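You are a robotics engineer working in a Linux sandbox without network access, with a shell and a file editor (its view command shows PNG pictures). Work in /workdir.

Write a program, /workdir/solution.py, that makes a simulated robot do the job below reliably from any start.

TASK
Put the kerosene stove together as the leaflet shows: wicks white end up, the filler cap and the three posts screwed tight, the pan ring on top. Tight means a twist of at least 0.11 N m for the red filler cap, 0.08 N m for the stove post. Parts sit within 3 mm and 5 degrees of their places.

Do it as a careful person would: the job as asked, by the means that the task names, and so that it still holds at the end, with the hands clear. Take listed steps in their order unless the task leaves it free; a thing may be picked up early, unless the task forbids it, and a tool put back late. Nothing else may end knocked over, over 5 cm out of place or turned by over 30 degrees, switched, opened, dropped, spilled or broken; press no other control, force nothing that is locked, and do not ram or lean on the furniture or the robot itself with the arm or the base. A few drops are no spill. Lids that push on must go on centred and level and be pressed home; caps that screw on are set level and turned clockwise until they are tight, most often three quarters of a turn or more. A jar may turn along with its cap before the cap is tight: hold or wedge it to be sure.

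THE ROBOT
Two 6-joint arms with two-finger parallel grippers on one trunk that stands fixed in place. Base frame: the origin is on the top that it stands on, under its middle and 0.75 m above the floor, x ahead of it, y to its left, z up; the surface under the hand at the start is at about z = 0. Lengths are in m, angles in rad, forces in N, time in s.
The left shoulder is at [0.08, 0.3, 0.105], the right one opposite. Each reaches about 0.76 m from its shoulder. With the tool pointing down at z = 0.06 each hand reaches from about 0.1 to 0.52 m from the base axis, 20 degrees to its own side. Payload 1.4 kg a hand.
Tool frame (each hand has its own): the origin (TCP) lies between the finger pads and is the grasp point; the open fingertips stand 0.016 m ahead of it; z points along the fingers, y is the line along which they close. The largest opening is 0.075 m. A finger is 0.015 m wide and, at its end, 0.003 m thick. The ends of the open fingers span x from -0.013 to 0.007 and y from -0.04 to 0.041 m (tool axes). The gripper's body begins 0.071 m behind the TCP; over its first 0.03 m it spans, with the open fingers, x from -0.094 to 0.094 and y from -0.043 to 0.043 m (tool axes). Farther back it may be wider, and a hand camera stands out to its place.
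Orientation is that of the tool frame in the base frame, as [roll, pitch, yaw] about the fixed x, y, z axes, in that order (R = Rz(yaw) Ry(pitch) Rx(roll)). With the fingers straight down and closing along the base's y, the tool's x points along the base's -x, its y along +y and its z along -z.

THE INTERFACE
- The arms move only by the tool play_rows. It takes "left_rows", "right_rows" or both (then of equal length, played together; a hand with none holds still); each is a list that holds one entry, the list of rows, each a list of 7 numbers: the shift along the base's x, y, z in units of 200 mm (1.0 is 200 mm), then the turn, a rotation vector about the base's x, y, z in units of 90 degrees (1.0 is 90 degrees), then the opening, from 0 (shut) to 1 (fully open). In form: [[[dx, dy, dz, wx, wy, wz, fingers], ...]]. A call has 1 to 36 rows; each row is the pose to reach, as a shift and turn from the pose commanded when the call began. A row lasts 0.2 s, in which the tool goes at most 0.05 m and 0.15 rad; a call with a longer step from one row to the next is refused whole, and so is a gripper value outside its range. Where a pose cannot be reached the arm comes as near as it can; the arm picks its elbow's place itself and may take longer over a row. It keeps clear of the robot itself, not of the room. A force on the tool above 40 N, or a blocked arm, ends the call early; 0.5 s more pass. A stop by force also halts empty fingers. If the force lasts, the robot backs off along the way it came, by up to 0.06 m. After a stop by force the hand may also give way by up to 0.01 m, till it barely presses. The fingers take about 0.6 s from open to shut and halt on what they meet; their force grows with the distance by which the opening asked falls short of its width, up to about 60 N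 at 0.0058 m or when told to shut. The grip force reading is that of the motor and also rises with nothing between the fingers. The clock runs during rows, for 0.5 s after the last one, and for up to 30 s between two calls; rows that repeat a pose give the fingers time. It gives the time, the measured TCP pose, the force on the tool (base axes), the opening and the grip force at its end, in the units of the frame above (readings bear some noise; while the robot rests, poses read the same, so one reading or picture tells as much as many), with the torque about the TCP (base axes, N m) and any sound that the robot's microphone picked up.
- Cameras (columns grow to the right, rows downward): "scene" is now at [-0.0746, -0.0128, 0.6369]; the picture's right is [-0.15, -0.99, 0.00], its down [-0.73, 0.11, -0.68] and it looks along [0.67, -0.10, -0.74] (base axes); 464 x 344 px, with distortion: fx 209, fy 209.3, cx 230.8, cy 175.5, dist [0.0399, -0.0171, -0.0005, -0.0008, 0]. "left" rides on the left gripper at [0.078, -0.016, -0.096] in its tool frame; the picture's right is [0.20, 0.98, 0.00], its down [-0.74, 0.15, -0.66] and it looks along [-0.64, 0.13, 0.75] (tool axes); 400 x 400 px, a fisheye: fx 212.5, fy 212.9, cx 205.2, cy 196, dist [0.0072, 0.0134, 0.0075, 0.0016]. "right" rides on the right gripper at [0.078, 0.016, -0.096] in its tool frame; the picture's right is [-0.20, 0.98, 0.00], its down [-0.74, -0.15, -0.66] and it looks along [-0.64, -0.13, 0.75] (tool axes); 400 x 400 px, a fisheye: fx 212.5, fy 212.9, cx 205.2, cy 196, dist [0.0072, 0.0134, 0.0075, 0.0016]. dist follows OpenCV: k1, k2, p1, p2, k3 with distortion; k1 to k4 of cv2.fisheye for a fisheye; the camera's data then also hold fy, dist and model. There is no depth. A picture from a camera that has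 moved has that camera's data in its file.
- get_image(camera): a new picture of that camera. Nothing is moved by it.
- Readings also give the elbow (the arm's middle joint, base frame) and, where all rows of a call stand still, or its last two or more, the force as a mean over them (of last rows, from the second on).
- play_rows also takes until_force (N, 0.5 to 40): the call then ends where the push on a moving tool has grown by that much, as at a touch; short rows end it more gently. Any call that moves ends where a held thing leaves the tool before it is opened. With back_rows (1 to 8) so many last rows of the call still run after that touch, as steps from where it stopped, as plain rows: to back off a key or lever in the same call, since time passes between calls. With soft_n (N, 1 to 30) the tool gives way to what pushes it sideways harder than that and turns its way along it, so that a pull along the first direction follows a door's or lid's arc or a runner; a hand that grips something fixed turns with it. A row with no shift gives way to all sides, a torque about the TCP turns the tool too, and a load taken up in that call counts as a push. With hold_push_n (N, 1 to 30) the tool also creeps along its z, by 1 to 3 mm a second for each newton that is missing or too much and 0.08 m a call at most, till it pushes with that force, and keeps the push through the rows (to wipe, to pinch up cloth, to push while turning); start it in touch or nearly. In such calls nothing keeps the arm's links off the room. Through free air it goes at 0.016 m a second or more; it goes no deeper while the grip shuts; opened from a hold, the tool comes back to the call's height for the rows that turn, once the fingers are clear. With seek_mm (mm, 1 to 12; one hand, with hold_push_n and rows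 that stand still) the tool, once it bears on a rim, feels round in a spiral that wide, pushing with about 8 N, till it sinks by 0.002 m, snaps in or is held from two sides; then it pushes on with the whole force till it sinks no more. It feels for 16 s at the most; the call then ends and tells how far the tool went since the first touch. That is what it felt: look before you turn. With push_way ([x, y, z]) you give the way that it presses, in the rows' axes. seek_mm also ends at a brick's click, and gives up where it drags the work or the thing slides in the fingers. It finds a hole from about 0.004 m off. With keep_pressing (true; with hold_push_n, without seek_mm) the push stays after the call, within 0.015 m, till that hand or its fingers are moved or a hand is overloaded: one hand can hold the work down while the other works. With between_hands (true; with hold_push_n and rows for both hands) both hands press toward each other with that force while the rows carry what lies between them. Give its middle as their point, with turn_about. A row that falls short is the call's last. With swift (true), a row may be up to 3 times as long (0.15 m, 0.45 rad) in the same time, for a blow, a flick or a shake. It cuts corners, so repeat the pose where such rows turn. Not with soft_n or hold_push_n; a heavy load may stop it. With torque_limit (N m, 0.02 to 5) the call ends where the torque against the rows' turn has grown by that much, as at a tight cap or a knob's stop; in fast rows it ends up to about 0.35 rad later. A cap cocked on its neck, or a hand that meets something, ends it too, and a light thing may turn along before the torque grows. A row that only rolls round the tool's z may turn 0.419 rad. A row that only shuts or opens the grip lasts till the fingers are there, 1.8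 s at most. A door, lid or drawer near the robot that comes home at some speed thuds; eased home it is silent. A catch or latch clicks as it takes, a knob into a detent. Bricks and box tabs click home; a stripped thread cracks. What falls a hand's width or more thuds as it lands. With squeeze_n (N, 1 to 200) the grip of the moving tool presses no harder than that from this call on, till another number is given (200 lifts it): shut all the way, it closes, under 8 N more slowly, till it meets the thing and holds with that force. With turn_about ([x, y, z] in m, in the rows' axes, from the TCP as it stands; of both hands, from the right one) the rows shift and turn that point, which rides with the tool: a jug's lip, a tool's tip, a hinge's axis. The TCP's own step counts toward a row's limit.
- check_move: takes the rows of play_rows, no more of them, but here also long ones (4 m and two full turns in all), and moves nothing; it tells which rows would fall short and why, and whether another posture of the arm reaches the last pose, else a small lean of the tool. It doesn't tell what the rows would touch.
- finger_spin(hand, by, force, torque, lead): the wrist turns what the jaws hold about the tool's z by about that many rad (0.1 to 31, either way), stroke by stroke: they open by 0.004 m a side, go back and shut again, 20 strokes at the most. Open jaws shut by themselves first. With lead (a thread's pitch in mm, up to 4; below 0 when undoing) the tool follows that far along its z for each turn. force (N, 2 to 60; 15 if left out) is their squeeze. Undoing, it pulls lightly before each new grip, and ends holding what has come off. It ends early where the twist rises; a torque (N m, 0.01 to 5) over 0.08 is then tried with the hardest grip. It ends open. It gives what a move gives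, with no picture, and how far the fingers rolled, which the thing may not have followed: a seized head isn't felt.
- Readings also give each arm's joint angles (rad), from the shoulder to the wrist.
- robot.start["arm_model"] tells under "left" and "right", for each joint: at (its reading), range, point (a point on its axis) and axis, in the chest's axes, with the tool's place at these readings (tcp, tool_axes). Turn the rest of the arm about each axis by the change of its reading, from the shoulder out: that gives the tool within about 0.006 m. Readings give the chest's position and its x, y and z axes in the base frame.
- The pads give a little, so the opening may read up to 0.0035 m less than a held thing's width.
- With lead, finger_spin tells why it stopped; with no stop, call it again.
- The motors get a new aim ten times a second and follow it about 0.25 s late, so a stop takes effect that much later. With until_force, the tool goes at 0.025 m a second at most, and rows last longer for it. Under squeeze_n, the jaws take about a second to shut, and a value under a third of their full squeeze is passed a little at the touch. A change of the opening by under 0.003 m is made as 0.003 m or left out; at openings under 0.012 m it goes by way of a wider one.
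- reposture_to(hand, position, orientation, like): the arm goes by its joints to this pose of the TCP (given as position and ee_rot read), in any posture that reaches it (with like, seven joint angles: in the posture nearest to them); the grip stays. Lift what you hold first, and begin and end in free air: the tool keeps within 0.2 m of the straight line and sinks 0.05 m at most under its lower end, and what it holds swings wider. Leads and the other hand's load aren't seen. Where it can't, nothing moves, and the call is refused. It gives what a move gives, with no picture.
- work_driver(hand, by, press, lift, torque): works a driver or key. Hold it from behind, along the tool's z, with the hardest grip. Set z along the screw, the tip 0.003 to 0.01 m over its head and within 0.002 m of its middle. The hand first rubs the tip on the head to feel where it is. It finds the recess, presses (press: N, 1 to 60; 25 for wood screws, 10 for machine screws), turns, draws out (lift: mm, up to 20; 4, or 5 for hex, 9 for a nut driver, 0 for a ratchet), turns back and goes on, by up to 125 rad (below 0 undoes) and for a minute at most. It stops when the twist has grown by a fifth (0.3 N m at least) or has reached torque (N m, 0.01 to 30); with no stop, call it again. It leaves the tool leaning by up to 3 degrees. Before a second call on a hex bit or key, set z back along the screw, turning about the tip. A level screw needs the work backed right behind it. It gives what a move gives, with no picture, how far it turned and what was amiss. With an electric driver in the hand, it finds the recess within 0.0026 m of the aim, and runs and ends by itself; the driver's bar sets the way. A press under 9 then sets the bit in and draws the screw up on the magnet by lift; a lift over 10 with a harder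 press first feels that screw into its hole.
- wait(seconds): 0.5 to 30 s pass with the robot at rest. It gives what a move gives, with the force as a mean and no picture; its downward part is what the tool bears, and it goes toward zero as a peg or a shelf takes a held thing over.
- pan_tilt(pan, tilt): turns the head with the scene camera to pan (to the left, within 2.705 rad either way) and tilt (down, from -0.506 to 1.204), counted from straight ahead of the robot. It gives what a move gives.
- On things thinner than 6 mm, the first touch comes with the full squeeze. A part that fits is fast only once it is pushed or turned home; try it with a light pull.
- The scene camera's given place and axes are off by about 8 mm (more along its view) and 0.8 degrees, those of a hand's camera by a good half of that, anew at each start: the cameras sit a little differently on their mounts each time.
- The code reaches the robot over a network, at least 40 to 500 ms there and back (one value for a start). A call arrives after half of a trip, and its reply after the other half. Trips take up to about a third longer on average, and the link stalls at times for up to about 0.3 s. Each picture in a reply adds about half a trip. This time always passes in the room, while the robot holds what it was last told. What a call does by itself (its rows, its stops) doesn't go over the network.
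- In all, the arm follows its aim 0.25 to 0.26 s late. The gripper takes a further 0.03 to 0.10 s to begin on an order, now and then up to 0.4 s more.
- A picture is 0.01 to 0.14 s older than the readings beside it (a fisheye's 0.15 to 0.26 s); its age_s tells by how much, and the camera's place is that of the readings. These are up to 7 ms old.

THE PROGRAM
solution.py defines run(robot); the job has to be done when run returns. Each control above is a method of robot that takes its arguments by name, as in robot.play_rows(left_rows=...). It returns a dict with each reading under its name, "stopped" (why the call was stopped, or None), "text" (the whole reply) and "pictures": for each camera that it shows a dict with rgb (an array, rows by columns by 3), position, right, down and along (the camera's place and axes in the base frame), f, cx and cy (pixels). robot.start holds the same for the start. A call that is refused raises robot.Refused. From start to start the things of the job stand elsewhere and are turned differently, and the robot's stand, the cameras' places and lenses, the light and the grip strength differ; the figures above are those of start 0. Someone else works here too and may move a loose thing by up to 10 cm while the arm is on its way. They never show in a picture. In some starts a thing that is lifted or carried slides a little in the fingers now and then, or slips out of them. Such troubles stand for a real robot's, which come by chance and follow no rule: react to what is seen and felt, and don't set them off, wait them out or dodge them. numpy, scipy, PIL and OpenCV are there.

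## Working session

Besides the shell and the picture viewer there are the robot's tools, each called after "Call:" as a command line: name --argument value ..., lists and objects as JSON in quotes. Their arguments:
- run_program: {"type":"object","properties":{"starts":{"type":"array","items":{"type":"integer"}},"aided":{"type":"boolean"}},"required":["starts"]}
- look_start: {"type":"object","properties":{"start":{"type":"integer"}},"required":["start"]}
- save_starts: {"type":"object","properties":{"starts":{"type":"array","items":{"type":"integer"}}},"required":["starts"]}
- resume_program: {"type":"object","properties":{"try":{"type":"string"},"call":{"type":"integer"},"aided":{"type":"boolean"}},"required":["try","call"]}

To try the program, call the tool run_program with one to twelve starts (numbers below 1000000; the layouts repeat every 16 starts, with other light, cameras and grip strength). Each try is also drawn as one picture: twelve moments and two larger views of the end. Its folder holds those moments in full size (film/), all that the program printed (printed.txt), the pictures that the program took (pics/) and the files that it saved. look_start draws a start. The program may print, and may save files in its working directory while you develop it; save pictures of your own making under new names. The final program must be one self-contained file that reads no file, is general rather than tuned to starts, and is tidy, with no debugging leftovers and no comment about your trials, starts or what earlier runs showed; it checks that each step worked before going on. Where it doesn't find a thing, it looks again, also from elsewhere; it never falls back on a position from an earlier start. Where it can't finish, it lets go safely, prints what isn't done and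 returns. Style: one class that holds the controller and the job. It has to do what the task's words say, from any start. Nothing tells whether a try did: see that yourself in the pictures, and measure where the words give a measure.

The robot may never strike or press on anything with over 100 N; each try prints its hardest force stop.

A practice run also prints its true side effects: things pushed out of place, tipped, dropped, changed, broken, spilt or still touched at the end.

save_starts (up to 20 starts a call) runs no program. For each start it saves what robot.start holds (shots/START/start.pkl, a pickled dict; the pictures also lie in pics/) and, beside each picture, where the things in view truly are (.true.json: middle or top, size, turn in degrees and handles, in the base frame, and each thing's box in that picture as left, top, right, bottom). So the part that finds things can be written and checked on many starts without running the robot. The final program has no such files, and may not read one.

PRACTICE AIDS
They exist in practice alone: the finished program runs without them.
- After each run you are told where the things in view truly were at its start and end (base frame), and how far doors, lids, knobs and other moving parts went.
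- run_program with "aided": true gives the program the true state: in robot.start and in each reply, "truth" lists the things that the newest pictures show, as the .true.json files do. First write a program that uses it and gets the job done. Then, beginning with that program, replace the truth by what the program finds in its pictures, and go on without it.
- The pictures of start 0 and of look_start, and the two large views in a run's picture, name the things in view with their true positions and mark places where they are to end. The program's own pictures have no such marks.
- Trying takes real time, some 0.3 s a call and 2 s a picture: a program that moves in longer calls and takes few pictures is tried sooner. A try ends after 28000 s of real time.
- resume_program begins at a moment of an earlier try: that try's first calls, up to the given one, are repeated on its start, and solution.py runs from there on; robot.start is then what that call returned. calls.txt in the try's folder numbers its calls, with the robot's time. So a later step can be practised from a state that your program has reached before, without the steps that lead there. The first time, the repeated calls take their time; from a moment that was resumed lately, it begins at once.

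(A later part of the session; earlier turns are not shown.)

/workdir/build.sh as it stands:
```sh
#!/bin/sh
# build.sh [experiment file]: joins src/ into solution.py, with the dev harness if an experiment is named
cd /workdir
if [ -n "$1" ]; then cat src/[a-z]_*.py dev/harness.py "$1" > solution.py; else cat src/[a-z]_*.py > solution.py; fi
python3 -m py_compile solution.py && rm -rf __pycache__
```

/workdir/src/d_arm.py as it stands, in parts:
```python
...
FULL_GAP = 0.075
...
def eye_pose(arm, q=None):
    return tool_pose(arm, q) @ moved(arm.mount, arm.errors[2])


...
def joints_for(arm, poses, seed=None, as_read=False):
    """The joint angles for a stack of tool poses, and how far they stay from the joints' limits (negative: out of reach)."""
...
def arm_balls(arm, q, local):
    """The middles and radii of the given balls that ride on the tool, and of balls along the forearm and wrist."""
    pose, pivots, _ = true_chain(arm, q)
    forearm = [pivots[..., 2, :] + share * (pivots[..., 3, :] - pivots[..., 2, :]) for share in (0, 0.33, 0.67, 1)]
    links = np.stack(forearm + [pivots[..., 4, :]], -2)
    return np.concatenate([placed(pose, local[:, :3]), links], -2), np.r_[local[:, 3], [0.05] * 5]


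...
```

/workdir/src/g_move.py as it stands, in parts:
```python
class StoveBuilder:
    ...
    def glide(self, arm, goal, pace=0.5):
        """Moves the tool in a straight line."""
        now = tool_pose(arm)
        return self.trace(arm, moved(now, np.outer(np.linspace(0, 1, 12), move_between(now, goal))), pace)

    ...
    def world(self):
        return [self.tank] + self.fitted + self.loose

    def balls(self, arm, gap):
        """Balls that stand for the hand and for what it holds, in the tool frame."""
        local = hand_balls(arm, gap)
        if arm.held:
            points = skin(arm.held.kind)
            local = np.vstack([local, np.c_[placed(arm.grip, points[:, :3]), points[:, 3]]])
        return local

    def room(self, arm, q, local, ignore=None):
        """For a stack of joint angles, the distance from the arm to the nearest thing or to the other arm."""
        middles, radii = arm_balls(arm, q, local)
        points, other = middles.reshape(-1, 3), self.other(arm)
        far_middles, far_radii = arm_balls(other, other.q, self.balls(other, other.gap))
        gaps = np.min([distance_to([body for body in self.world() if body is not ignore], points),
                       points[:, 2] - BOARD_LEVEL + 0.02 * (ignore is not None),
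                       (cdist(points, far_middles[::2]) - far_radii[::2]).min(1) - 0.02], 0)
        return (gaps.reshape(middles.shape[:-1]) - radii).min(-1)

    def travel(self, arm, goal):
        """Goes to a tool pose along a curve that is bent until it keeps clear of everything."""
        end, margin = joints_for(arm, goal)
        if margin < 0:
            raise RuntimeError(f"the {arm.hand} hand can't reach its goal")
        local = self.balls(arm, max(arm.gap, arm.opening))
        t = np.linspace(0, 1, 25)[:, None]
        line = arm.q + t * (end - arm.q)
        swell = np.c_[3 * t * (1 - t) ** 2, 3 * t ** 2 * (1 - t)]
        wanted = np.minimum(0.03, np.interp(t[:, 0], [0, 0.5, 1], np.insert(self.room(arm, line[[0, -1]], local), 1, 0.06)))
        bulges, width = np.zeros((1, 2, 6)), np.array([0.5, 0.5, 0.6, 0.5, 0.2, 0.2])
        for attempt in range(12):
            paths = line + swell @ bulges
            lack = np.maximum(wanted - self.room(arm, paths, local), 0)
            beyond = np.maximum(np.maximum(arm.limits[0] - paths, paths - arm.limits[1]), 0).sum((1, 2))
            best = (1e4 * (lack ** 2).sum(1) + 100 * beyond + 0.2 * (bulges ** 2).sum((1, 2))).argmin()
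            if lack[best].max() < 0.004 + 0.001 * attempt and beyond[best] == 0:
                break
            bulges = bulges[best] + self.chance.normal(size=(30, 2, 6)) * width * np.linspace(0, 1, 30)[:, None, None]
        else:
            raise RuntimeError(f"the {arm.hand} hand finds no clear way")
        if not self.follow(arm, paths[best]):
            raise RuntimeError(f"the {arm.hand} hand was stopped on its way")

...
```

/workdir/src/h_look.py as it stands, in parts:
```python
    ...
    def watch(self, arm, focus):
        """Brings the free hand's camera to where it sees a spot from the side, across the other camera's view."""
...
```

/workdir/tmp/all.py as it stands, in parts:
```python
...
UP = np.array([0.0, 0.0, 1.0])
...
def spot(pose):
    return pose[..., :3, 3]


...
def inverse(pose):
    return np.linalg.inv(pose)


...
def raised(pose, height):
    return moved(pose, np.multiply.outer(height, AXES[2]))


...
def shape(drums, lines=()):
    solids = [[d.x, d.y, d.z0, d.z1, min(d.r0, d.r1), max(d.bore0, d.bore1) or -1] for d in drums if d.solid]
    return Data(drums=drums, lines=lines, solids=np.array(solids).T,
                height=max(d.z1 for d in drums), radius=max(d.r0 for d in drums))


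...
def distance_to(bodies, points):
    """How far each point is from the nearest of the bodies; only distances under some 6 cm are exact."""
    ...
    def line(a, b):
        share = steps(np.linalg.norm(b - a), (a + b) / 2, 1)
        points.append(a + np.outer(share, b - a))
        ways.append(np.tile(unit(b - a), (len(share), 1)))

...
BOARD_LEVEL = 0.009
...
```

```bash
cd /workdir && cat src/h_*.py src/i_*.py; echo ------; cat dev/harness.py; echo -----; cat dev/x2.py; echo -----; cat dev/fake.py; echo ----; cat dev/w.py; cat /tmp/t.py
```

```text
    # Looking

    def look(self, arm):
        """A picture from a hand's camera, with both hands masked."""
        view = make_view(self.robot.get_image(camera=arm.hand)["pictures"][arm.hand])
        view.pose, view.arm, view.q = eye_pose(arm), arm, arm.q
        for each in self.arms:
            for corners in hand_pieces(each):
                cover(view, corners)
        return view

    def learn_arms(self):
        """Finds the tank, then measures each arm's errors from pictures of it; returns those pictures."""
        self.tank = find_tank(make_view(self.robot.start["pictures"]["scene"]))
        for arm in self.arms:
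            now = tool_pose(arm)
            self.glide(arm, pointing(spot(now) + 0.1 * UP, self.bearing(arm, spot(now)), 25 * DEG), 0.7)
        if self.tank is None:
            raise RuntimeError("the tank isn't in sight")
        views = []
        for arm in self.arms:
            self.set_fingers(arm, FULL_GAP)
            for aside, *posture in LOOKOUTS:
                heading = self.bearing(arm, spot(self.tank.pose)) + arm.side * aside * DEG
                self.travel(arm, self.posture(arm, heading, *posture))
                view = self.look(arm)
                views.append(view)
                if register(view, self.tank, [], (4 if arm.sightings else 9) * DEG):
                    arm.sightings.append((arm.q, view.pose, view.doubt))
                    calibrate(arm)
            if len(arm.sightings) < 4:
                raise RuntimeError(f"the {arm.hand} camera doesn't make out the tank")
            self.park(arm)
        for view in views:
            view.pose = eye_pose(view.arm, view.q)
        return views

    def locate(self, body, view):
        """Corrects the pose of a loose part from a close picture; tells whether it is there."""
        world, eye = self.world(), view.pose
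        trials = moved(body.pose, grid((AXES[0], 0.012, 0.001), (AXES[1], 0.012, 0.001)))
        body.pose = best_pose(body, trials, [view], world, 0.8, 3)
        if body.kind == "post":
            body.pose = best_yaw(body, [view], 30 * DEG, 3)
        fit([view], [body], [spread(0.001, 0.004, rise=0.002), spread(0.005, yaw=0.05)], world, (3, 2, 2, 1.5))
        shift = eye @ inverse(view.pose) @ body.pose
        body.pose = yawed(yaw_of(shift), spot(shift))
        return body.matched > 0.4 * body.visible

    def watch(self, arm, focus):
        """Brings the free hand's camera to where it sees a spot from the side, across the other camera's view."""
        turns, backs, ups, pitches = grid((AXES[0], 60, 15), (AXES[1], 0.045, 0.03), (AXES[2], 0.06, 0.03), (AXES[3], 15, 10))[:, :4].T
        headings = self.bearing(arm, focus) + turns * DEG
        poses = pointing(focus + polar(-0.12 - backs, headings, 0.08 + ups), headings, (35 + pitches) * DEG)
        poses = np.concatenate([tool_pose(arm)[None], poses])
        q, margin = joints_for(arm, poses)
        eyes = eye_pose(arm, q)
        sight = focus - spot(eyes)
        local = (sight[:, None] @ poses[:, :3, :3])[:, 0]
        crossing = np.abs(np.cross(unit(sight * [1, 1, 0]), unit((focus - spot(eye_pose(self.other(arm)))) * [1, 1, 0]))[:, 2])
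        score = (crossing - 6 * np.linalg.norm(sight, axis=1) + np.minimum(unit(sight)[:, 2] + 0.6, 0) * 3
                 - 0.1 * np.maximum(np.abs(np.arctan2(-local[:, 0], local[:, 2]) / DEG - 19) - 7, 0)
                 - 0.1 * np.maximum(np.abs(np.arctan2(local[:, 1], local[:, 2]) / DEG) - 25, 0) - 10 * np.maximum(0.15 - margin, 0))
        score[0] += 0.35
        best = np.argsort(-score)[:120]
        score = score[best] - 100 * np.maximum(0.02 - self.room(arm, q[best], self.balls(arm, FULL_GAP)), 0)
        round_focus = focus + polar(0.012, np.arange(8) * np.pi / 4, 0.003)
        score -= [2 * hidden(round_focus, eye, self.world()).mean() for eye in spot(eyes[best])]
        if best[score.argmax()] > 0:
            arm.opening = FULL_GAP
            self.travel(arm, poses[best[score.argmax()]])

    def find_held(self, arm):
        """Measures with both hands' cameras where the held part is beside the tank, and corrects the grip to match."""
        body, tool = arm.held, tool_pose(arm)
        body.pose = tool @ arm.grip
        world = self.world() + [body]
        views = [self.look(each) for each in (arm, self.other(arm))]
        for view in views:
            register(view, self.tank, world, 1.5 * DEG)
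        body.pose = views[0].pose @ inverse(eye_pose(arm)) @ body.pose
        x, y, z = tool[:3, :3].T
        swing = np.r_[np.cross(y, spot(body.pose) - placed(tool, PINCH)), y]
        moves = grid((np.r_[x, 0, 0, 0], 0.004, 0.001), (np.r_[y, 0, 0, 0], 0.003, 0.001), (np.r_[z, 0, 0, 0], 0.004, 0.001), (swing, 0.06, 0.015))
        body.pose = best_pose(body, moved(body.pose, moves), views, world, 0.8, 3)
        fit(views, [self.tank, body], [view.doubt * 100 for view in views] + [spread(), spread(0.003, 0.03) + 0.05 ** 2 * np.outer(swing, swing)],
            world, (3, 2, 2, 1.5, 1.5))
        arm.grip = inverse(tool) @ body.pose
        return views

    # Handling parts

    def ease(self, arm, poses, heights, gap, ignore=None):
        """How well the hand can take each of the poses and come down to it: clear of things and of its joints' limits."""
        q, margin = joints_for(arm, raised(poses[..., None, :, :], np.array(heights)))
        room = np.full(margin.shape, -1.0)
        room[margin > 0] = self.room(arm, q[margin > 0], hand_balls(arm, gap), ignore)
        score = np.minimum(room / 0.015, 1) + 3 * np.minimum(room / 0.004 - 1, 0) + np.minimum(margin, 0.3) + 20 * np.minimum(margin - 0.08, 0)
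        return (score - 0.15 * q[..., 5] ** 2).min(-1)

    def plan_grip(self, arm, body, seat):
        """The tool's best pose for taking a part, in the part's frame, and the seat's turn that goes with it."""
        hold = HOLDS[body.kind]
        step = {"post": 60, "ring": 120}.get(body.kind, 10)
        turns = yawed(np.arange(0, 360, step) * DEG)
        seats = seat @ (turns if body.kind == "ring" else yawed(np.arange(0, 360, 10) * DEG))
        if body.kind == "ring":
            spots = [(polar(0.058, FINS[0], hold.height), FINS[0] + flip) for flip in (0, np.pi)]
        else:
            spots = [([0, side * hold.wall, hold.height], 0.0) for side in ((-1, 1) if hold.wall else (0,))]
        options = []
        for pitch in hold.pitches:
            for place, heading in spots:
                grip = pointing(place, heading, pitch) @ make_pose(-PINCH)
                taking = self.ease(arm, body.pose @ turns @ grip, (0, 0.045), hold.opening, body)
                putting = self.ease(arm, seats @ grip, (0.004, hold.over / 2, hold.over), hold.width + 0.008, body)
                options.append((taking.max() + putting.max(), turns[taking.argmax()], grip, seats[putting.argmax()]))
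        self.score, taking, grip, seat = max(options, key=lambda option: option[0])
        body.pose = body.pose @ taking
        return grip, seat

    def pick(self, arm, body, grip):
        hold = HOLDS[body.kind]
        arm.opening = hold.opening
        self.travel(arm, raised(body.pose @ grip, 0.045))
        heading = yaw_of(body.pose)
        self.view = self.look(arm)
        self.locate(body, self.view)
        goal = body.pose @ grip
        self.glide(arm, goal, 0.6)
        self.settle(arm, goal, PINCH, 0.0012)
        self.set_fingers(arm, 0.0, squeeze_n=hold.squeeze)
        self.loose = [other for other in self.loose if other is not body]
        arm.held, arm.grip = body, inverse(tool_pose(arm)) @ body.pose
        self.glide(arm, raised(tool_pose(arm), 0.045), 0.5)

    def line_up(self, arm, seat, tolerance):
        """Brings the held part to just over the mouth of its seat."""
        hold = HOLDS[arm.held.kind]
        self.travel(arm, raised(seat, hold.over) @ inverse(arm.grip))
        self.glide(arm, raised(seat, hold.entry + 0.012) @ inverse(arm.grip))
        self.watch(self.other(arm), spot(seat) + hold.entry * UP)
        mouth = raised(seat, hold.entry + 0.004)
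        for _ in range(4):
            self.views = self.find_held(arm)
            miss = move_between(arm.held.pose, mouth)
            if np.linalg.norm(miss * [1, 1, 0.3, 0.025, 0.025, 0]) < 1.3 * tolerance:
                break
            if np.linalg.norm(miss * [1, 1, 1, 0.1, 0.1, 0]) > 0.005:
                self.glide(arm, mouth @ inverse(arm.grip), 0.3)
            self.settle(arm, mouth @ inverse(arm.grip), spot(arm.grip), tolerance)

    def dip(self, arm, depth):
        """Lowers the hand by the shoulder alone, which leaves it in line better than a move of all joints does."""
        pose, pivots, axes = true_chain(arm, arm.q)
        drop = -depth / jacobian(spot(pose), pivots, axes)[2, 1]
        return self.follow(arm, arm.q + np.outer([0, drop], AXES[1]), 0.15)

    def let_go(self, arm, lift=0.045):
        body = arm.held
        body.pose = tool_pose(arm) @ arm.grip
        self.set_fingers(arm, HOLDS[body.kind].width + 0.01)
        arm.held = None
        self.glide(arm, raised(tool_pose(arm), lift))
------


# ---- dev harness (not part of the solution) ----
import pickle, time, os, glob, traceback
np.set_printoptions(precision=4, suppress=True, linewidth=170, legacy='1.25')
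LOG = []
def say(*a):
    with open('log.txt', 'a') as f: print('[%d]' % Spy.count, *a, file=f)
class Spy:
    count = 0
    def __init__(s, robot): s.robot = robot; s.start = robot.start; s.Refused = robot.Refused; s.last = robot.start; s.truth = robot.start.get('truth')
    def __getattr__(s, name):
        def call(**kw):
            o = getattr(s.robot, name)(**kw); Spy.count += 1
            LOG.append((Spy.count, name, kw, dict(o)))
            if 'left_position' in o: s.last = o
            if o.get('truth'): s.truth = o['truth']
            odd = {k: o[k] for k in o if k not in s.start and k not in ('taken', 'truth') and 'joints allow' not in k and 'mean force' not in k or k == 'stopped' and o[k]}
            if odd: say('  !!', name, odd)
            return o
        return call
def checkpoint(b, name):
    pickle.dump((Spy.count, {k: v for k, v in b.__dict__.items() if k != 'robot'}), open(f'cp_{name}.pkl', 'wb')); say('checkpoint', name)
def restore(robot, path):
    b = StoveBuilder.__new__(StoveBuilder); Spy.count, d = pickle.load(open(path, 'rb')); b.__dict__.update(d); b.robot = robot
    for body in b.world() + [a.held for a in b.arms if a.held]: body.shape = SHAPES[body.kind]
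    return b
def watch(name, after=None):
    f = getattr(StoveBuilder, name)
    def g(self, *a, **k):
        n, t = Spy.count, time.process_time(); r = f(self, *a, **k)
        say(name, 'calls', Spy.count - n, 'cpu %.1f' % (time.process_time() - t), after(self, r, *a, **k) if after else ''); return r
    setattr(StoveBuilder, name, g)
def mm(m): return (np.r_[m[:3] * 1000, m[3:] / DEG]).round(1)
def run(robot):
    spy = Spy(robot); t = time.time()
    try: experiment(spy)
    except Exception: say(traceback.format_exc()); print(traceback.format_exc()[-600:])
    finally:
        pickle.dump((robot.start, LOG), open('log.pkl', 'wb')); print('calls', Spy.count, 'pics', sum(l[1] == 'get_image' for l in LOG), 'real', round(time.time() - t), 'cpu', round(time.process_time()))
NAMES = {'wick tube':'wick','wide pierced sleeve':'wide','narrow pierced sleeve':'narrow','black pan ring':'ring','heat shield':'shield','flame spreader':'spreader','red filler cap':'cap','stove post':'post'}
def START(): return int(os.getcwd().split('start')[-1].split('_')[0].split('/')[0])
def known_layout(b):
    B = lambda k, x, y, z=0.: make_body(k, b.tank.pose @ make_pose([x - .32, y, z]))
    b.loose = [B('cap', .365, .185), B('narrow', .255, -.245), B('wide', .27, -.355), B('shield', .385, .32), B('spreader', .23, -.165), B('ring', .44, -.275)] + [B('post', .487, y) for y in (.08, 0, -.08)] + [B('wick', .26, .17 + .042 * i, .027) for i in range(6)] + [B('rack', .26, .17 + .042 * i) for i in range(6)]
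def part(b, kind): return [x for x in b.loose if x.kind == kind][0]
def tell(b, name):
    T = [t for t in b.robot.truth or [] if NAMES.get(t['name'], 'tank') == name and t['name'] in list(NAMES) + ['stove tank']]
    say('   truth', name, [{k: v for k, v in t.items() if k not in ('name', 'size', 'box')} for t in T if np.hypot(t['centre'][0] - .32, t['centre'][1]) < .16])
VIEWS = []
def keep_views(b, tag, views, bodies):
    import copy
    VIEWS.append((Spy.count, tag, [Data(**{k: (v.astype(np.uint8) if k == 'rgb' else v) for k, v in w.__dict__.items() if k not in ('smooth', 'grain', 'arm')}) for w in views], copy.deepcopy(bodies), copy.deepcopy(b.world())))
    pickle.dump(VIEWS, open('views.pkl', 'wb'))
def standard_watches():
    watch('travel', lambda b, r, arm, goal: (arm.hand, mm(move_between(goal, tool_pose(arm))), 't', b.robot.last['time_s']))
    watch('glide', lambda b, r, arm, goal, *a: (arm.hand, mm(move_between(goal, tool_pose(arm))), (arm.droop*1000).round(0)))
    watch('settle', lambda b, r, arm, goal, point, tol: (round(r*1000,2), mm(move_between(goal@make_pose(point), tool_pose(arm)@make_pose(point)))))
    watch('set_fingers', lambda b, r, arm, *a, **k: (arm.hand, 'gap', arm.gap, b.robot.last[arm.hand + '_grasp_force']))
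    watch('plan_grip', lambda b, r, arm, body, seat: (body.kind, 'score %.2f' % b.score, 'pitch %.0f' % (np.arccos(-r[0][2, 2]) / DEG), spot(r[0]), 'az', (yaw_of(body.pose @ r[0] @ yawed(np.pi)) / DEG).round(), (yaw_of(r[1] @ r[0] @ yawed(np.pi)) / DEG).round()))
    watch('locate', lambda b, r, body, view: (body.kind, r, body.matched, body.visible, within(b.tank.pose, spot(body.pose)) + [.32, 0, 0], keep_views(b, 'locate', [view], [body])))
    watch('find_held', lambda b, r, arm: (arm.held.kind, arm.held.matched, arm.held.visible, [(v.matched, v.visible) for v in r], 'in tank frame', mm(move_between(np.eye(4), inverse(b.tank.pose) @ arm.held.pose)), 'sd', mm(np.sqrt(np.diag(arm.held.doubt))), 'pinch', mm(np.r_[within(arm.grip, PINCH), 0, 0, 0])[:3], 'cam', [mm(move_between(eye_pose(v.arm), v.pose)) for v in r], keep_views(b, 'held', r, [arm.held, b.tank])))
-----
def stroke(b, arm, axis, angle, sink=0.0, pace=1.0):
    now = tool_pose(arm); s = np.linspace(0, 1, 16)
    return b.trace(arm, raised(yawed(s * angle, axis) @ make_pose(-axis) @ now, -sink * s), pace)
def sense(b, arm, tag):
    o = b.robot.last; say('  ', tag, 'lag', ((arm.aim - arm.q - arm.droop) * 1000).round(), 'F', o[arm.hand + '_ft_force'], 'M', o[arm.hand + '_moment'], 'gap', arm.gap, 'grip', o[arm.hand + '_grasp_force'], 'part', mm(move_between(np.eye(4), inverse(b.tank.pose) @ tool_pose(arm) @ arm.grip)), o.get('sound', ''))
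def experiment(robot):
    standard_watches(); n = START()
    b = StoveBuilder(robot); b.learn_arms(); known_layout(b); L, R = b.arms
    checkpoint(b, 'learnt')
    def seat_of(kind, p=(0, 0, 0)): return b.tank.pose @ make_pose([p[0], p[1], HOLDS[kind].seat])
    def put(arm, kind, p=(0, 0, 0), tol=.001, off=(0, 0, 0), deep=.003, release=True):
        body = part(b, kind); grip, seat = b.plan_grip(arm, body, seat_of(kind, p))
        b.pick(arm, body, grip); b.line_up(arm, moved(seat, [*off, 0, 0, 0]), tol); sense(b, arm, 'lined')
        b.dip(arm, .010); sense(b, arm, 'dipped')
        b.glide(arm, raised(moved(seat, [*off, 0, 0, 0]), -deep) @ inverse(arm.grip), .3); sense(b, arm, 'down')
        keep_views(b, 'down', [b.look(a) for a in b.arms], [body]); tell(b, kind)
        if release:
            b.let_go(arm); body.pose = seat; b.fitted.append(body); keep_views(b, 'after', [b.look(b.other(arm))], [body]); tell(b, kind)
        return body, seat
    def screw(arm, kind, p, count):
        body, seat = put(arm, kind, p, .0007, deep=-.003, release=False); checkpoint(b, kind + 'on'); axis = spot(seat); hold = HOLDS[kind]
        b.park(b.other(arm)); start = seat @ inverse(arm.grip)
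        for k in range(count):
            stroke(b, arm, axis, -(30 if k == 0 else 60) * DEG); sense(b, arm, f'turned {k}')
            robot.get_image(camera=arm.hand); tell(b, kind); tell(b, 'tank')
            b.set_fingers(arm, hold.width + .012); s = np.linspace(0, 1, 16)
            b.trace(arm, yawed((s * 60 - 30) * DEG, axis) @ make_pose(-axis) @ raised(start, .002)); b.set_fingers(arm, 0, squeeze_n=15); sense(b, arm, 'gripped')
        b.let_go(arm)
    if n == 2:
        for k, off in enumerate([(0, 0, 0), (.0008, 0, 0), (0, .0014, 0), (-.002, 0, 0), (0, -.0028, 0)]):
            put(L, 'wick', WICK_HOLES[[0, 5, 1, 4, 2][k]], .0005, off, deep=0)
    if n == 3:
        put(R, 'narrow'); put(R, 'wide'); put(R, 'spreader'); b.park(R); put(L, 'shield')
    if n == 5: screw(L, 'cap', NECK, 10)
    if n == 6: screw(L, 'post', STUDS[1], 14)
-----
# a kinematic stand-in robot, to catch plain errors before a real try
class Fake:
    class Refused(Exception): pass
    def __init__(s,st): s.start=st; s.o=dict(st); s.pose={h:read_pose(st,h) for h in('left','right')}; s.n=0; s.rows=0
    def play_rows(s,**kw):
        s.n+=1
        for h in s.pose:
            if h+'_rows' in kw:
                r=np.array(kw[h+'_rows'][0]); P=moved(s.pose[h],r[:,:6]*np.repeat([.2,np.pi/2],3)); d=move_between(np.concatenate([s.pose[h][None],P[:-1]]),P); s.rows+=len(r)
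                assert len(r)<=36 and np.linalg.norm(d[:,:3],axis=1).max()<.05 and np.linalg.norm(d[:,3:],axis=1).max()<.15,d
                s.pose[h]=P[-1]; s.o[h+'_position']=spot(P[-1]); s.o[h+'_ee_rot']=Rotation.from_matrix(P[-1][:3,:3]).as_euler('xyz'); s.o[h+'_finger_gap']=r[-1,6]*.075
        return dict(s.o)
    def get_image(s,camera): return {'pictures':s.start['pictures'],'stopped':None}
----
import pickle,glob,time,sys,json,os
open('/workdir/tmp/all.py','w').write(''.join(open(_f).read() for _f in sorted(glob.glob('/workdir/src/[a-z]_*.py')))); exec(compile(open('/workdir/tmp/all.py').read(),'/workdir/tmp/all.py','exec'))
sys.path.insert(0,'/workdir/dev'); from mont import mont; from zoom import zoom
np.set_printoptions(precision=4,suppress=True,linewidth=170,legacy='1.25')
def start(i): return pickle.load(open(f'/workdir/shots/{i}/start.pkl','rb'))
def truth(i): return json.load(open(glob.glob(f'/workdir/shots/{i}/pics/*scene.true.json')[0]))['things']
def draw(v,bodies,world=None,box=None,s=3,gamma=.65,spacing=3,mask=True,size=None):
    H,W=v.rgb.shape[:2]; x0,y0,x1,y1=[int(a) for a in (box or (0,0,W,H))]; x0=max(x0,0);y0=max(y0,0)
    if size: s=size/(x1-x0)
    z=zoom(v.rgb.astype(np.uint8),x0,y0,x1,y1,s,gamma,0); C=[(255,0,255),(0,255,255),(255,255,0),(255,0,0),(0,80,255)]
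    for i,b in enumerate(bodies):
        P=shown(b,v,world or bodies,spacing)[0]
        if not len(P): continue
        for u,w in project(v,P[in_sight(v,P)] if mask else P): cv2.circle(z,(int((u-x0+.5)*s*16-8),int((w-y0+.5)*s*16-8)),13,C[i%5],-1,cv2.LINE_AA,4)
    return z
def around(v,p,r=50):
    u,w=project(v,np.array(p)); u=int(np.clip(u,r,v.rgb.shape[1]-r)); w=int(np.clip(w,r,v.rgb.shape[0]-r)); return (u-r,w-r,u+r,w+r)

def lastrun(k=-1): return sorted(glob.glob('/workdir/runs/*'),key=lambda p:(int(os.path.basename(p).split('_')[0]),os.path.getmtime(p)))[k]
def mm(m): return (np.r_[m[:3] * 1000, m[3:] / DEG]).round(1)
exec(open('/workdir/dev/w.py').read()); exec(open('/workdir/dev/fake.py').read()); os.chdir('/tmp'); open('log.txt','w')
exec(open('/workdir/dev/harness.py').read()); exec(open('/workdir/dev/x2.py').read())
def la(self):
    self.tank=make_body('tank',make_pose([.32,0,.009]))
    for arm in self.arms:
        now=tool_pose(arm); self.glide(arm, pointing(spot(now) + 0.1 * UP, self.bearing(arm, spot(now)), 25 * DEG), 0.7); self.park(arm)
StoveBuilder.learn_arms=la
def fh(self,arm): arm.held.pose=tool_pose(arm)@arm.grip; arm.held.matched=arm.held.visible=0; arm.held.doubt=np.eye(6); return []
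def lo(self,body,view): body.matched=body.visible=0
StoveBuilder.find_held=fh; StoveBuilder.locate=lo; FRICTION*=0; STICTION*=0
sw=standard_watches; sw(); standard_watches=lambda:0
for n in (2,3,5,6):
    START=lambda:n; run(Fake(start(1)))
```

```bash
cd /workdir && time python3 /tmp/t.py && grep -E "plan_grip|Traceback|Error" /tmp/log.txt
```

```text
calls 92 pics 20 real 3 cpu 3
calls 161 pics 36 real 3 cpu 7
calls 233 pics 49 real 1 cpu 7
calls 324 pics 66 real 1 cpu 8
[4] plan_grip calls 0 cpu 0.1 ('wick', 'score 2.01', 'pitch 20', array([-0.0056,  0.    ,  0.0525]), 'az', -30.0, -10.0)
[21] plan_grip calls 0 cpu 0.1 ('wick', 'score 1.66', 'pitch 30', array([-0.0066,  0.    ,  0.0514]), 'az', -20.0, -110.0)
[39] plan_grip calls 0 cpu 0.1 ('wick', 'score 1.81', 'pitch 20', array([-0.0056,  0.    ,  0.0525]), 'az', -10.0, -100.0)
[57] plan_grip calls 0 cpu 0.1 ('wick', 'score -19.93', 'pitch 20', array([-0.0056,  0.    ,  0.0525]), 'az', 0.0, -90.0)
[75] plan_grip calls 0 cpu 0.1 ('wick', 'score 2.08', 'pitch 20', array([-0.0056,  0.    ,  0.0525]), 'az', 10.0, -50.0)
[96] plan_grip calls 0 cpu 0.1 ('narrow', 'score 2.60', 'pitch 30', array([-0.0066,  0.    ,  0.0774]), 'az', 10.0, 50.0)
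[112] plan_grip calls 0 cpu 0.2 ('wide', 'score 2.30', 'pitch 45', array([-0.0078, -0.0483,  0.0795]), 'az', -30.0, 40.0)
[128] plan_grip calls 0 cpu 0.1 ('spreader', 'score 2.53', 'pitch 35', array([-0.007 ,  0.    ,  0.0258]), 'az', 40.0, 50.0)
[145] plan_grip calls 0 cpu 0.2 ('shield', 'score 1.01', 'pitch 42', array([-0.0076, -0.0608,  0.0909]), 'az', -10.0, -60.0)
[165] plan_grip calls 0 cpu 0.1 ('cap', 'score 1.83', 'pitch 12', array([-0.0046,  0.    ,  0.0182]), 'az', -60.0, 0.0)
[237] plan_grip calls 0 cpu 0.1 ('post', 'score 2.57', 'pitch 42', array([-0.0076,  0.    ,  0.1219]), 'az', 0.0, -50.0)
real	0m8.004s
user	0m7.874s
sys	0m0.483s
```

View /workdir/start0/pics/000_scene.png

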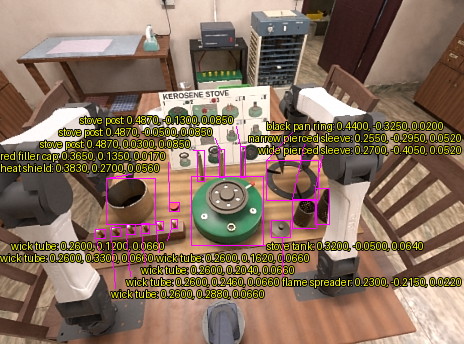

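```bash
cd /workdir && python3 - <<'E'
import re
p='src/g_move.py'; s=open(p).read()
old=s[s.index('    def room(self'):s.index('    def travel(')]
new='''    def room(self, arm, q, local, ignore=None):
        """For a stack of joint angles, the distance from the arm to the nearest thing."""
        middles, radii = arm_balls(arm, q, local)
        points = middles.reshape(-1, 3)
        gaps = np.minimum(distance_to([body for body in self.world() if body is not ignore], points),
                          points[:, 2] - BOARD_LEVEL + 0.02 * (ignore is not None))
        return (gaps.reshape(middles.shape[:-1]) - radii).min(-1)

    def elbow_room(self, arm, q, local, other_q):
        """The same, counting the other arm at its given joint angles too."""
        other = self.other(arm)
        middles, radii = arm_balls(arm, q, local)
        far_middles, far_radii = arm_balls(other, other_q, self.balls(other, other.gap))
        gaps = (cdist(middles.reshape(-1, 3), far_middles[::2]) - far_radii[::2]).min(1) - 0.02
        return np.minimum((gaps.reshape(middles.shape[:-1]) - radii).min(-1), self.room(arm, q, local))

'''
s=s.replace(old,new)
s=s.replace('''np.insert(self.room(arm, line[[0, -1]], local), 1, 0.06)))''','''np.insert(self.elbow_room(arm, line[[0, -1]], local, other_q), 1, 0.06)))''')
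s=s.replace('''wanted - self.room(arm, paths, local), 0)''','''wanted - self.elbow_room(arm, paths, local, other_q), 0)''')
s=s.replace('''        local = self.balls(arm, max(arm.gap, arm.opening))
''','''        local, other_q = self.balls(arm, max(arm.gap, arm.opening)), self.other(arm).q
''')
open(p,'w').write(s)
p='src/h_look.py'; s=open(p).read()
s=s.replace('''    def watch(self, arm, focus):
        """Brings the free hand's camera to where it sees a spot from the side, across the other camera's view."""''','''    def watch(self, arm, focus, other_q):
        """Brings the free hand's camera to where it sees a spot from the side, across the other camera's coming view."""''')
s=s.replace("spot(eye_pose(self.other(arm)))","spot(eye_pose(self.other(arm), other_q))")
s=s.replace("self.room(arm, q[best], self.balls(arm, FULL_GAP))","self.elbow_room(arm, q[best], self.balls(arm, FULL_GAP), other_q)")
open(p,'w').write(s)
p='src/i_hand.py'; s=open(p).read()
s=s.replace('''        self.travel(arm, raised(seat, hold.over) @ inverse(arm.grip))
        self.glide(arm, raised(seat, hold.entry + 0.012) @ inverse(arm.grip))
        self.watch(self.other(arm), spot(seat) + hold.entry * UP)
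''','''        near = raised(seat, hold.entry + 0.012) @ inverse(arm.grip)
        self.watch(self.other(arm), spot(seat) + hold.entry * UP, joints_for(arm, near)[0])
        self.travel(arm, raised(seat, hold.over) @ inverse(arm.grip))
        self.glide(arm, near)
''')
open(p,'w').write(s)
E
time python3 /tmp/t.py && grep -E "plan_grip|Traceback|Error" /tmp/log.txt; ./build.sh dev/x2.py
```

```text
calls 89 pics 20 real 3 cpu 3
calls 161 pics 36 real 3 cpu 6
calls 233 pics 49 real 1 cpu 7
calls 323 pics 66 real 1 cpu 8
[4] plan_grip calls 0 cpu 0.1 ('wick', 'score 2.01', 'pitch 20', array([-0.0056,  0.    ,  0.0525]), 'az', -30.0, -10.0)
[21] plan_grip calls 0 cpu 0.1 ('wick', 'score 2.08', 'pitch 20', array([-0.0056,  0.    ,  0.0525]), 'az', -20.0, -60.0)
[37] plan_grip calls 0 cpu 0.1 ('wick', 'score 1.81', 'pitch 20', array([-0.0056,  0.    ,  0.0525]), 'az', -10.0, -100.0)
[54] plan_grip calls 0 cpu 0.1 ('wick', 'score 1.91', 'pitch 20', array([-0.0056,  0.    ,  0.0525]), 'az', 0.0, -100.0)
[72] plan_grip calls 0 cpu 0.1 ('wick', 'score 2.08', 'pitch 20', array([-0.0056,  0.    ,  0.0525]), 'az', 10.0, -50.0)
[93] plan_grip calls 0 cpu 0.1 ('narrow', 'score 2.60', 'pitch 30', array([-0.0066,  0.    ,  0.0774]), 'az', 10.0, 50.0)
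[109] plan_grip calls 0 cpu 0.2 ('wide', 'score 2.30', 'pitch 45', array([-0.0078, -0.0483,  0.0795]), 'az', -30.0, 40.0)
[127] plan_grip calls 0 cpu 0.1 ('spreader', 'score 2.53', 'pitch 35', array([-0.007 ,  0.    ,  0.0258]), 'az', 40.0, 50.0)
[144] plan_grip calls 0 cpu 0.2 ('shield', 'score 1.01', 'pitch 42', array([-0.0076, -0.0608,  0.0909]), 'az', -10.0, -60.0)
[165] plan_grip calls 0 cpu 0.1 ('cap', 'score 1.83', 'pitch 12', array([-0.0046,  0.    ,  0.0182]), 'az', -60.0, 0.0)
[237] plan_grip calls 0 cpu 0.1 ('post', 'score 2.57', 'pitch 42', array([-0.0076,  0.    ,  0.1219]), 'az', 0.0, -50.0)
real	0m7.381s
user	0m7.301s
sys	0m0.428s
```

Call:
run_program --starts '[2,3,5,6]' --aided true

```text
start 2: the program ran to its end; ended at 517 s after 348 calls; force stops 0; side effects: none; picture: runs/008_start2/film.png
truly, at the start (base frame, m): stove tank middle [0.32, 0.0, 0.064], turned -90.0 degrees; wick tube middle [0.26, 0.17, 0.066], turned -90.0 degrees; wick tube middle [0.26, 0.212, 0.066], turned -90.0 degrees; wick tube middle [0.26, 0.38, 0.066], turned -90.0 degrees; wick tube middle [0.26, 0.254, 0.066], turned -90.0 degrees; wick tube middle [0.26, 0.296, 0.066], turned -90.0 degrees; wide pierced sleeve middle [0.27, -0.355, 0.052], turned 0.0 degrees; wick tube middle [0.26, 0.338, 0.066], turned -90.0 degrees; narrow pierced sleeve middle [0.255, -0.245, 0.052], turned 0.0 degrees; black pan ring middle [0.44, -0.275, 0.02], turned -90.0 degrees; heat shield middle [0.385, 0.32, 0.056], turned 0.0 degrees; flame spreader middle [0.23, -0.165, 0.022], turned 0.0 degrees; red filler cap middle [0.365, 0.185, 0.017], turned 0.0 degrees; stove post middle [0.487, 0.08, 0.085], turned -90.0 degrees; stove post middle [0.487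, 0.0, 0.085], turned -90.0 degrees; stove post middle [0.487, -0.08, 0.085], turned -90.0 degrees
truly, at the end (base frame, m): stove tank middle [0.32, 0.0, 0.064], turned -90.0 degrees; wick tube middle [0.356, 0.0, 0.099], turned -71.0 degrees; wick tube middle [0.338, -0.031, 0.099], turned -136.0 degrees; wick tube middle [0.26, 0.38, 0.066], turned -90.0 degrees; wick tube middle [0.338, 0.032, 0.099], turned -178.0 degrees; wick tube middle [0.302, -0.031, 0.099], turned 165.0 degrees; wide pierced sleeve middle [0.27, -0.355, 0.052], turned 0.0 degrees; wick tube middle [0.295, 0.023, 0.139], turned -151.0 degrees; narrow pierced sleeve middle [0.255, -0.245, 0.052], turned 0.0 degrees; black pan ring middle [0.44, -0.275, 0.02], turned -90.0 degrees; heat shield middle [0.385, 0.32, 0.056], turned 0.0 degrees; flame spreader middle [0.23, -0.165, 0.022], turned 0.0 degrees; red filler cap middle [0.365, 0.185, 0.017], turned 0.0 degrees; stove post middle [0.487, 0.08, 0.085], turned -90.0 degrees; stove post middle [0.487, 0.0, 0.085], turned -90.0 degrees; stove post middle [0.487, -0.08, 0.085], turned -90.0 degrees
calls 348 pics 72 real 1308 cpu 14

start 3: the program ran to its end; ended at 165 s after 70 calls; force stops 0; side effects: none; picture: runs/008_start3/film.png
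truly, at the start (base frame, m): stove tank middle [0.32, 0.0, 0.064], turned -90.0 degrees; wick tube middle [0.26, 0.17, 0.066], turned -90.0 degrees; wick tube middle [0.26, 0.212, 0.066], turned -90.0 degrees; wick tube middle [0.26, 0.38, 0.066], turned -90.0 degrees; wick tube middle [0.26, 0.254, 0.066], turned -90.0 degrees; wick tube middle [0.26, 0.296, 0.066], turned -90.0 degrees; wide pierced sleeve middle [0.27, -0.355, 0.052], turned 0.0 degrees; wick tube middle [0.26, 0.338, 0.066], turned -90.0 degrees; narrow pierced sleeve middle [0.255, -0.245, 0.052], turned 0.0 degrees; black pan ring middle [0.44, -0.275, 0.02], turned -90.0 degrees; heat shield middle [0.385, 0.32, 0.056], turned 0.0 degrees; flame spreader middle [0.23, -0.165, 0.022], turned 0.0 degrees; red filler cap middle [0.365, 0.185, 0.017], turned 0.0 degrees; stove post middle [0.487, 0.08, 0.085], turned -90.0 degrees; stove post middle [0.487, 0.0, 0.085], turned -90.0 degrees; stove post middle [0.487, -0.08, 0.085], turned -90.0 degrees
truly, at the end (base frame, m): stove tank middle [0.32, 0.0, 0.064], turned -90.0 degrees; wick tube middle [0.26, 0.17, 0.066], turned -90.0 degrees; wick tube middle [0.26, 0.212, 0.066], turned -90.0 degrees; wick tube middle [0.26, 0.38, 0.066], turned -90.0 degrees; wick tube middle [0.26, 0.254, 0.066], turned -90.0 degrees; wick tube middle [0.26, 0.296, 0.066], turned -90.0 degrees; wide pierced sleeve middle [0.27, -0.355, 0.052], turned 0.0 degrees; wick tube middle [0.26, 0.338, 0.066], turned -90.0 degrees; narrow pierced sleeve middle [0.309, -0.008, 0.156], turned 39.0 degrees; black pan ring middle [0.44, -0.275, 0.02], turned -90.0 degrees; heat shield middle [0.385, 0.32, 0.056], turned 0.0 degrees; flame spreader middle [0.23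, -0.165, 0.022], turned 0.0 degrees; red filler cap middle [0.365, 0.185, 0.017], turned 0.0 degrees; stove post middle [0.487, 0.08, 0.085], turned -90.0 degrees; stove post middle [0.487, 0.0, 0.085], turned -90.0 degrees; stove post middle [0.487, -0.08, 0.085], turned -90.0 degrees
lf.play(arm, before + arm.droop + np.array([kick, step])):
           ~~~~~~~~~^^^^^^^^^^^^^^^^^^^^^^^^^^^^^^^^^^^^^^^^^^^^^^^^^^
  File "solution.py", line 614, in play
    reply = self.robot.play_rows(**{arm.hand + "_rows": [rows.tolist()]}, **options)
  File "solution.py", line 922, in call
    o = getattr(s.robot, name)(**kw); Spy.count += 1
           ~~~~~~~~~~~~^^
Refused: row 1 steps farther than a row can; nothing moved

calls 69 pics 25 real 375 cpu 7

start 5: the program ran to its end; ended at 297 s after 119 calls; force stops 0; side effects: none; picture: runs/008_start5/film.png
truly, at the start (base frame, m): stove tank middle [0.32, 0.0, 0.064], turned -90.0 degrees; wick tube middle [0.26, 0.17, 0.066], turned -90.0 degrees; wick tube middle [0.26, 0.212, 0.066], turned -90.0 degrees; wick tube middle [0.26, 0.38, 0.066], turned -90.0 degrees; wick tube middle [0.26, 0.254, 0.066], turned -90.0 degrees; wick tube middle [0.26, 0.296, 0.066], turned -90.0 degrees; wide pierced sleeve middle [0.27, -0.355, 0.052], turned 0.0 degrees; wick tube middle [0.26, 0.338, 0.066], turned -90.0 degrees; narrow pierced sleeve middle [0.255, -0.245, 0.052], turned 0.0 degrees; black pan ring middle [0.44, -0.275, 0.02], turned -90.0 degrees; heat shield middle [0.385, 0.32, 0.056], turned 0.0 degrees; flame spreader middle [0.23, -0.165, 0.022], turned 0.0 degrees; red filler cap middle [0.365, 0.185, 0.017], turned 0.0 degrees; stove post middle [0.487, 0.08, 0.085], turned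 -90.0 degrees; stove post middle [0.487, 0.0, 0.085], turned -90.0 degrees; stove post middle [0.487, -0.08, 0.085], turned -90.0 degrees
truly, at the end (base frame, m): stove tank middle [0.32, 0.001, 0.064], turned -90.0 degrees; wick tube middle [0.26, 0.17, 0.066], turned -90.0 degrees; wick tube middle [0.26, 0.212, 0.066], turned -90.0 degrees; wick tube middle [0.26, 0.254, 0.066], turned -90.0 degrees; wick tube middle [0.26, 0.296, 0.066], turned -90.0 degrees; wide pierced sleeve middle [0.27, -0.355, 0.052], turned 0.0 degrees; wick tube middle [0.26, 0.338, 0.066], turned -90.0 degrees; narrow pierced sleeve middle [0.255, -0.245, 0.052], turned 0.0 degrees; black pan ring middle [0.44, -0.275, 0.02], turned -90.0 degrees; heat shield middle [0.385, 0.32, 0.056], turned 0.0 degrees; flame spreader middle [0.23, -0.165, 0.022], turned 0.0 degrees; red filler cap middle [0.223, 0.001, 0.08], turned -138.0 degrees; stove post middle [0.487, 0.08, 0.085], turned -90.0 degrees; stove post middle [0.487, 0.0, 0.085], turned -90.0 degrees; stove post middle [0.487, -0.08, 0.085], turned -90.0 degrees; kerosene stove board middle [0.465, 0.0, 0.029], turned -90.0 degrees
calls 119 pics 29 real 746 cpu 6

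start 6: the program ran to its end; ended at 359 s after 126 calls; force stops 0; side effects: none; picture: runs/008_start6/film.png
truly, at the start (base frame, m): stove tank middle [0.32, 0.0, 0.064], turned -90.0 degrees; wick tube middle [0.26, 0.17, 0.066], turned -90.0 degrees; wick tube middle [0.26, 0.212, 0.066], turned -90.0 degrees; wick tube middle [0.26, 0.38, 0.066], turned -90.0 degrees; wick tube middle [0.26, 0.254, 0.066], turned -90.0 degrees; wick tube middle [0.26, 0.296, 0.066], turned -90.0 degrees; wide pierced sleeve middle [0.27, -0.355, 0.052], turned 0.0 degrees; wick tube middle [0.26, 0.338, 0.066], turned -90.0 degrees; narrow pierced sleeve middle [0.255, -0.245, 0.052], turned 0.0 degrees; black pan ring middle [0.44, -0.275, 0.02], turned -90.0 degrees; heat shield middle [0.385, 0.32, 0.056], turned 0.0 degrees; flame spreader middle [0.23, -0.165, 0.022], turned 0.0 degrees; red filler cap middle [0.365, 0.185, 0.017], turned 0.0 degrees; stove post middle [0.487, 0.08, 0.085], turned -90.0 degrees; stove post middle [0.487, 0.0, 0.085], turned -90.0 degrees; stove post middle [0.487, -0.08, 0.085], turned -90.0 degrees
truly, at the end (base frame, m): stove tank middle [0.319, 0.001, 0.064], turned -90.0 degrees; wick tube middle [0.26, 0.17, 0.066], turned -90.0 degrees; wick tube middle [0.26, 0.212, 0.066], turned -90.0 degrees; wick tube middle [0.26, 0.38, 0.066], turned -90.0 degrees; wick tube middle [0.26, 0.254, 0.066], turned -90.0 degrees; wick tube middle [0.26, 0.296, 0.066], turned -90.0 degrees; wide pierced sleeve middle [0.27, -0.355, 0.052], turned 0.0 degrees; wick tube middle [0.26, 0.338, 0.066], turned -90.0 degrees; narrow pierced sleeve middle [0.255, -0.245, 0.052], turned 0.0 degrees; black pan ring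 middle [0.44, -0.275, 0.02], turned -90.0 degrees; heat shield middle [0.385, 0.32, 0.056], turned 0.0 degrees; flame spreader middle [0.23, -0.165, 0.022], turned 0.0 degrees; red filler cap middle [0.365, 0.185, 0.017], turned 0.0 degrees; stove post middle [0.274, 0.078, 0.151], turned 153.0 degrees; stove post middle [0.487, 0.0, 0.085], turned -90.0 degrees; stove post middle [0.487, -0.08, 0.085], turned -90.0 degrees
calls 126 pics 33 real 866 cpu 6
```

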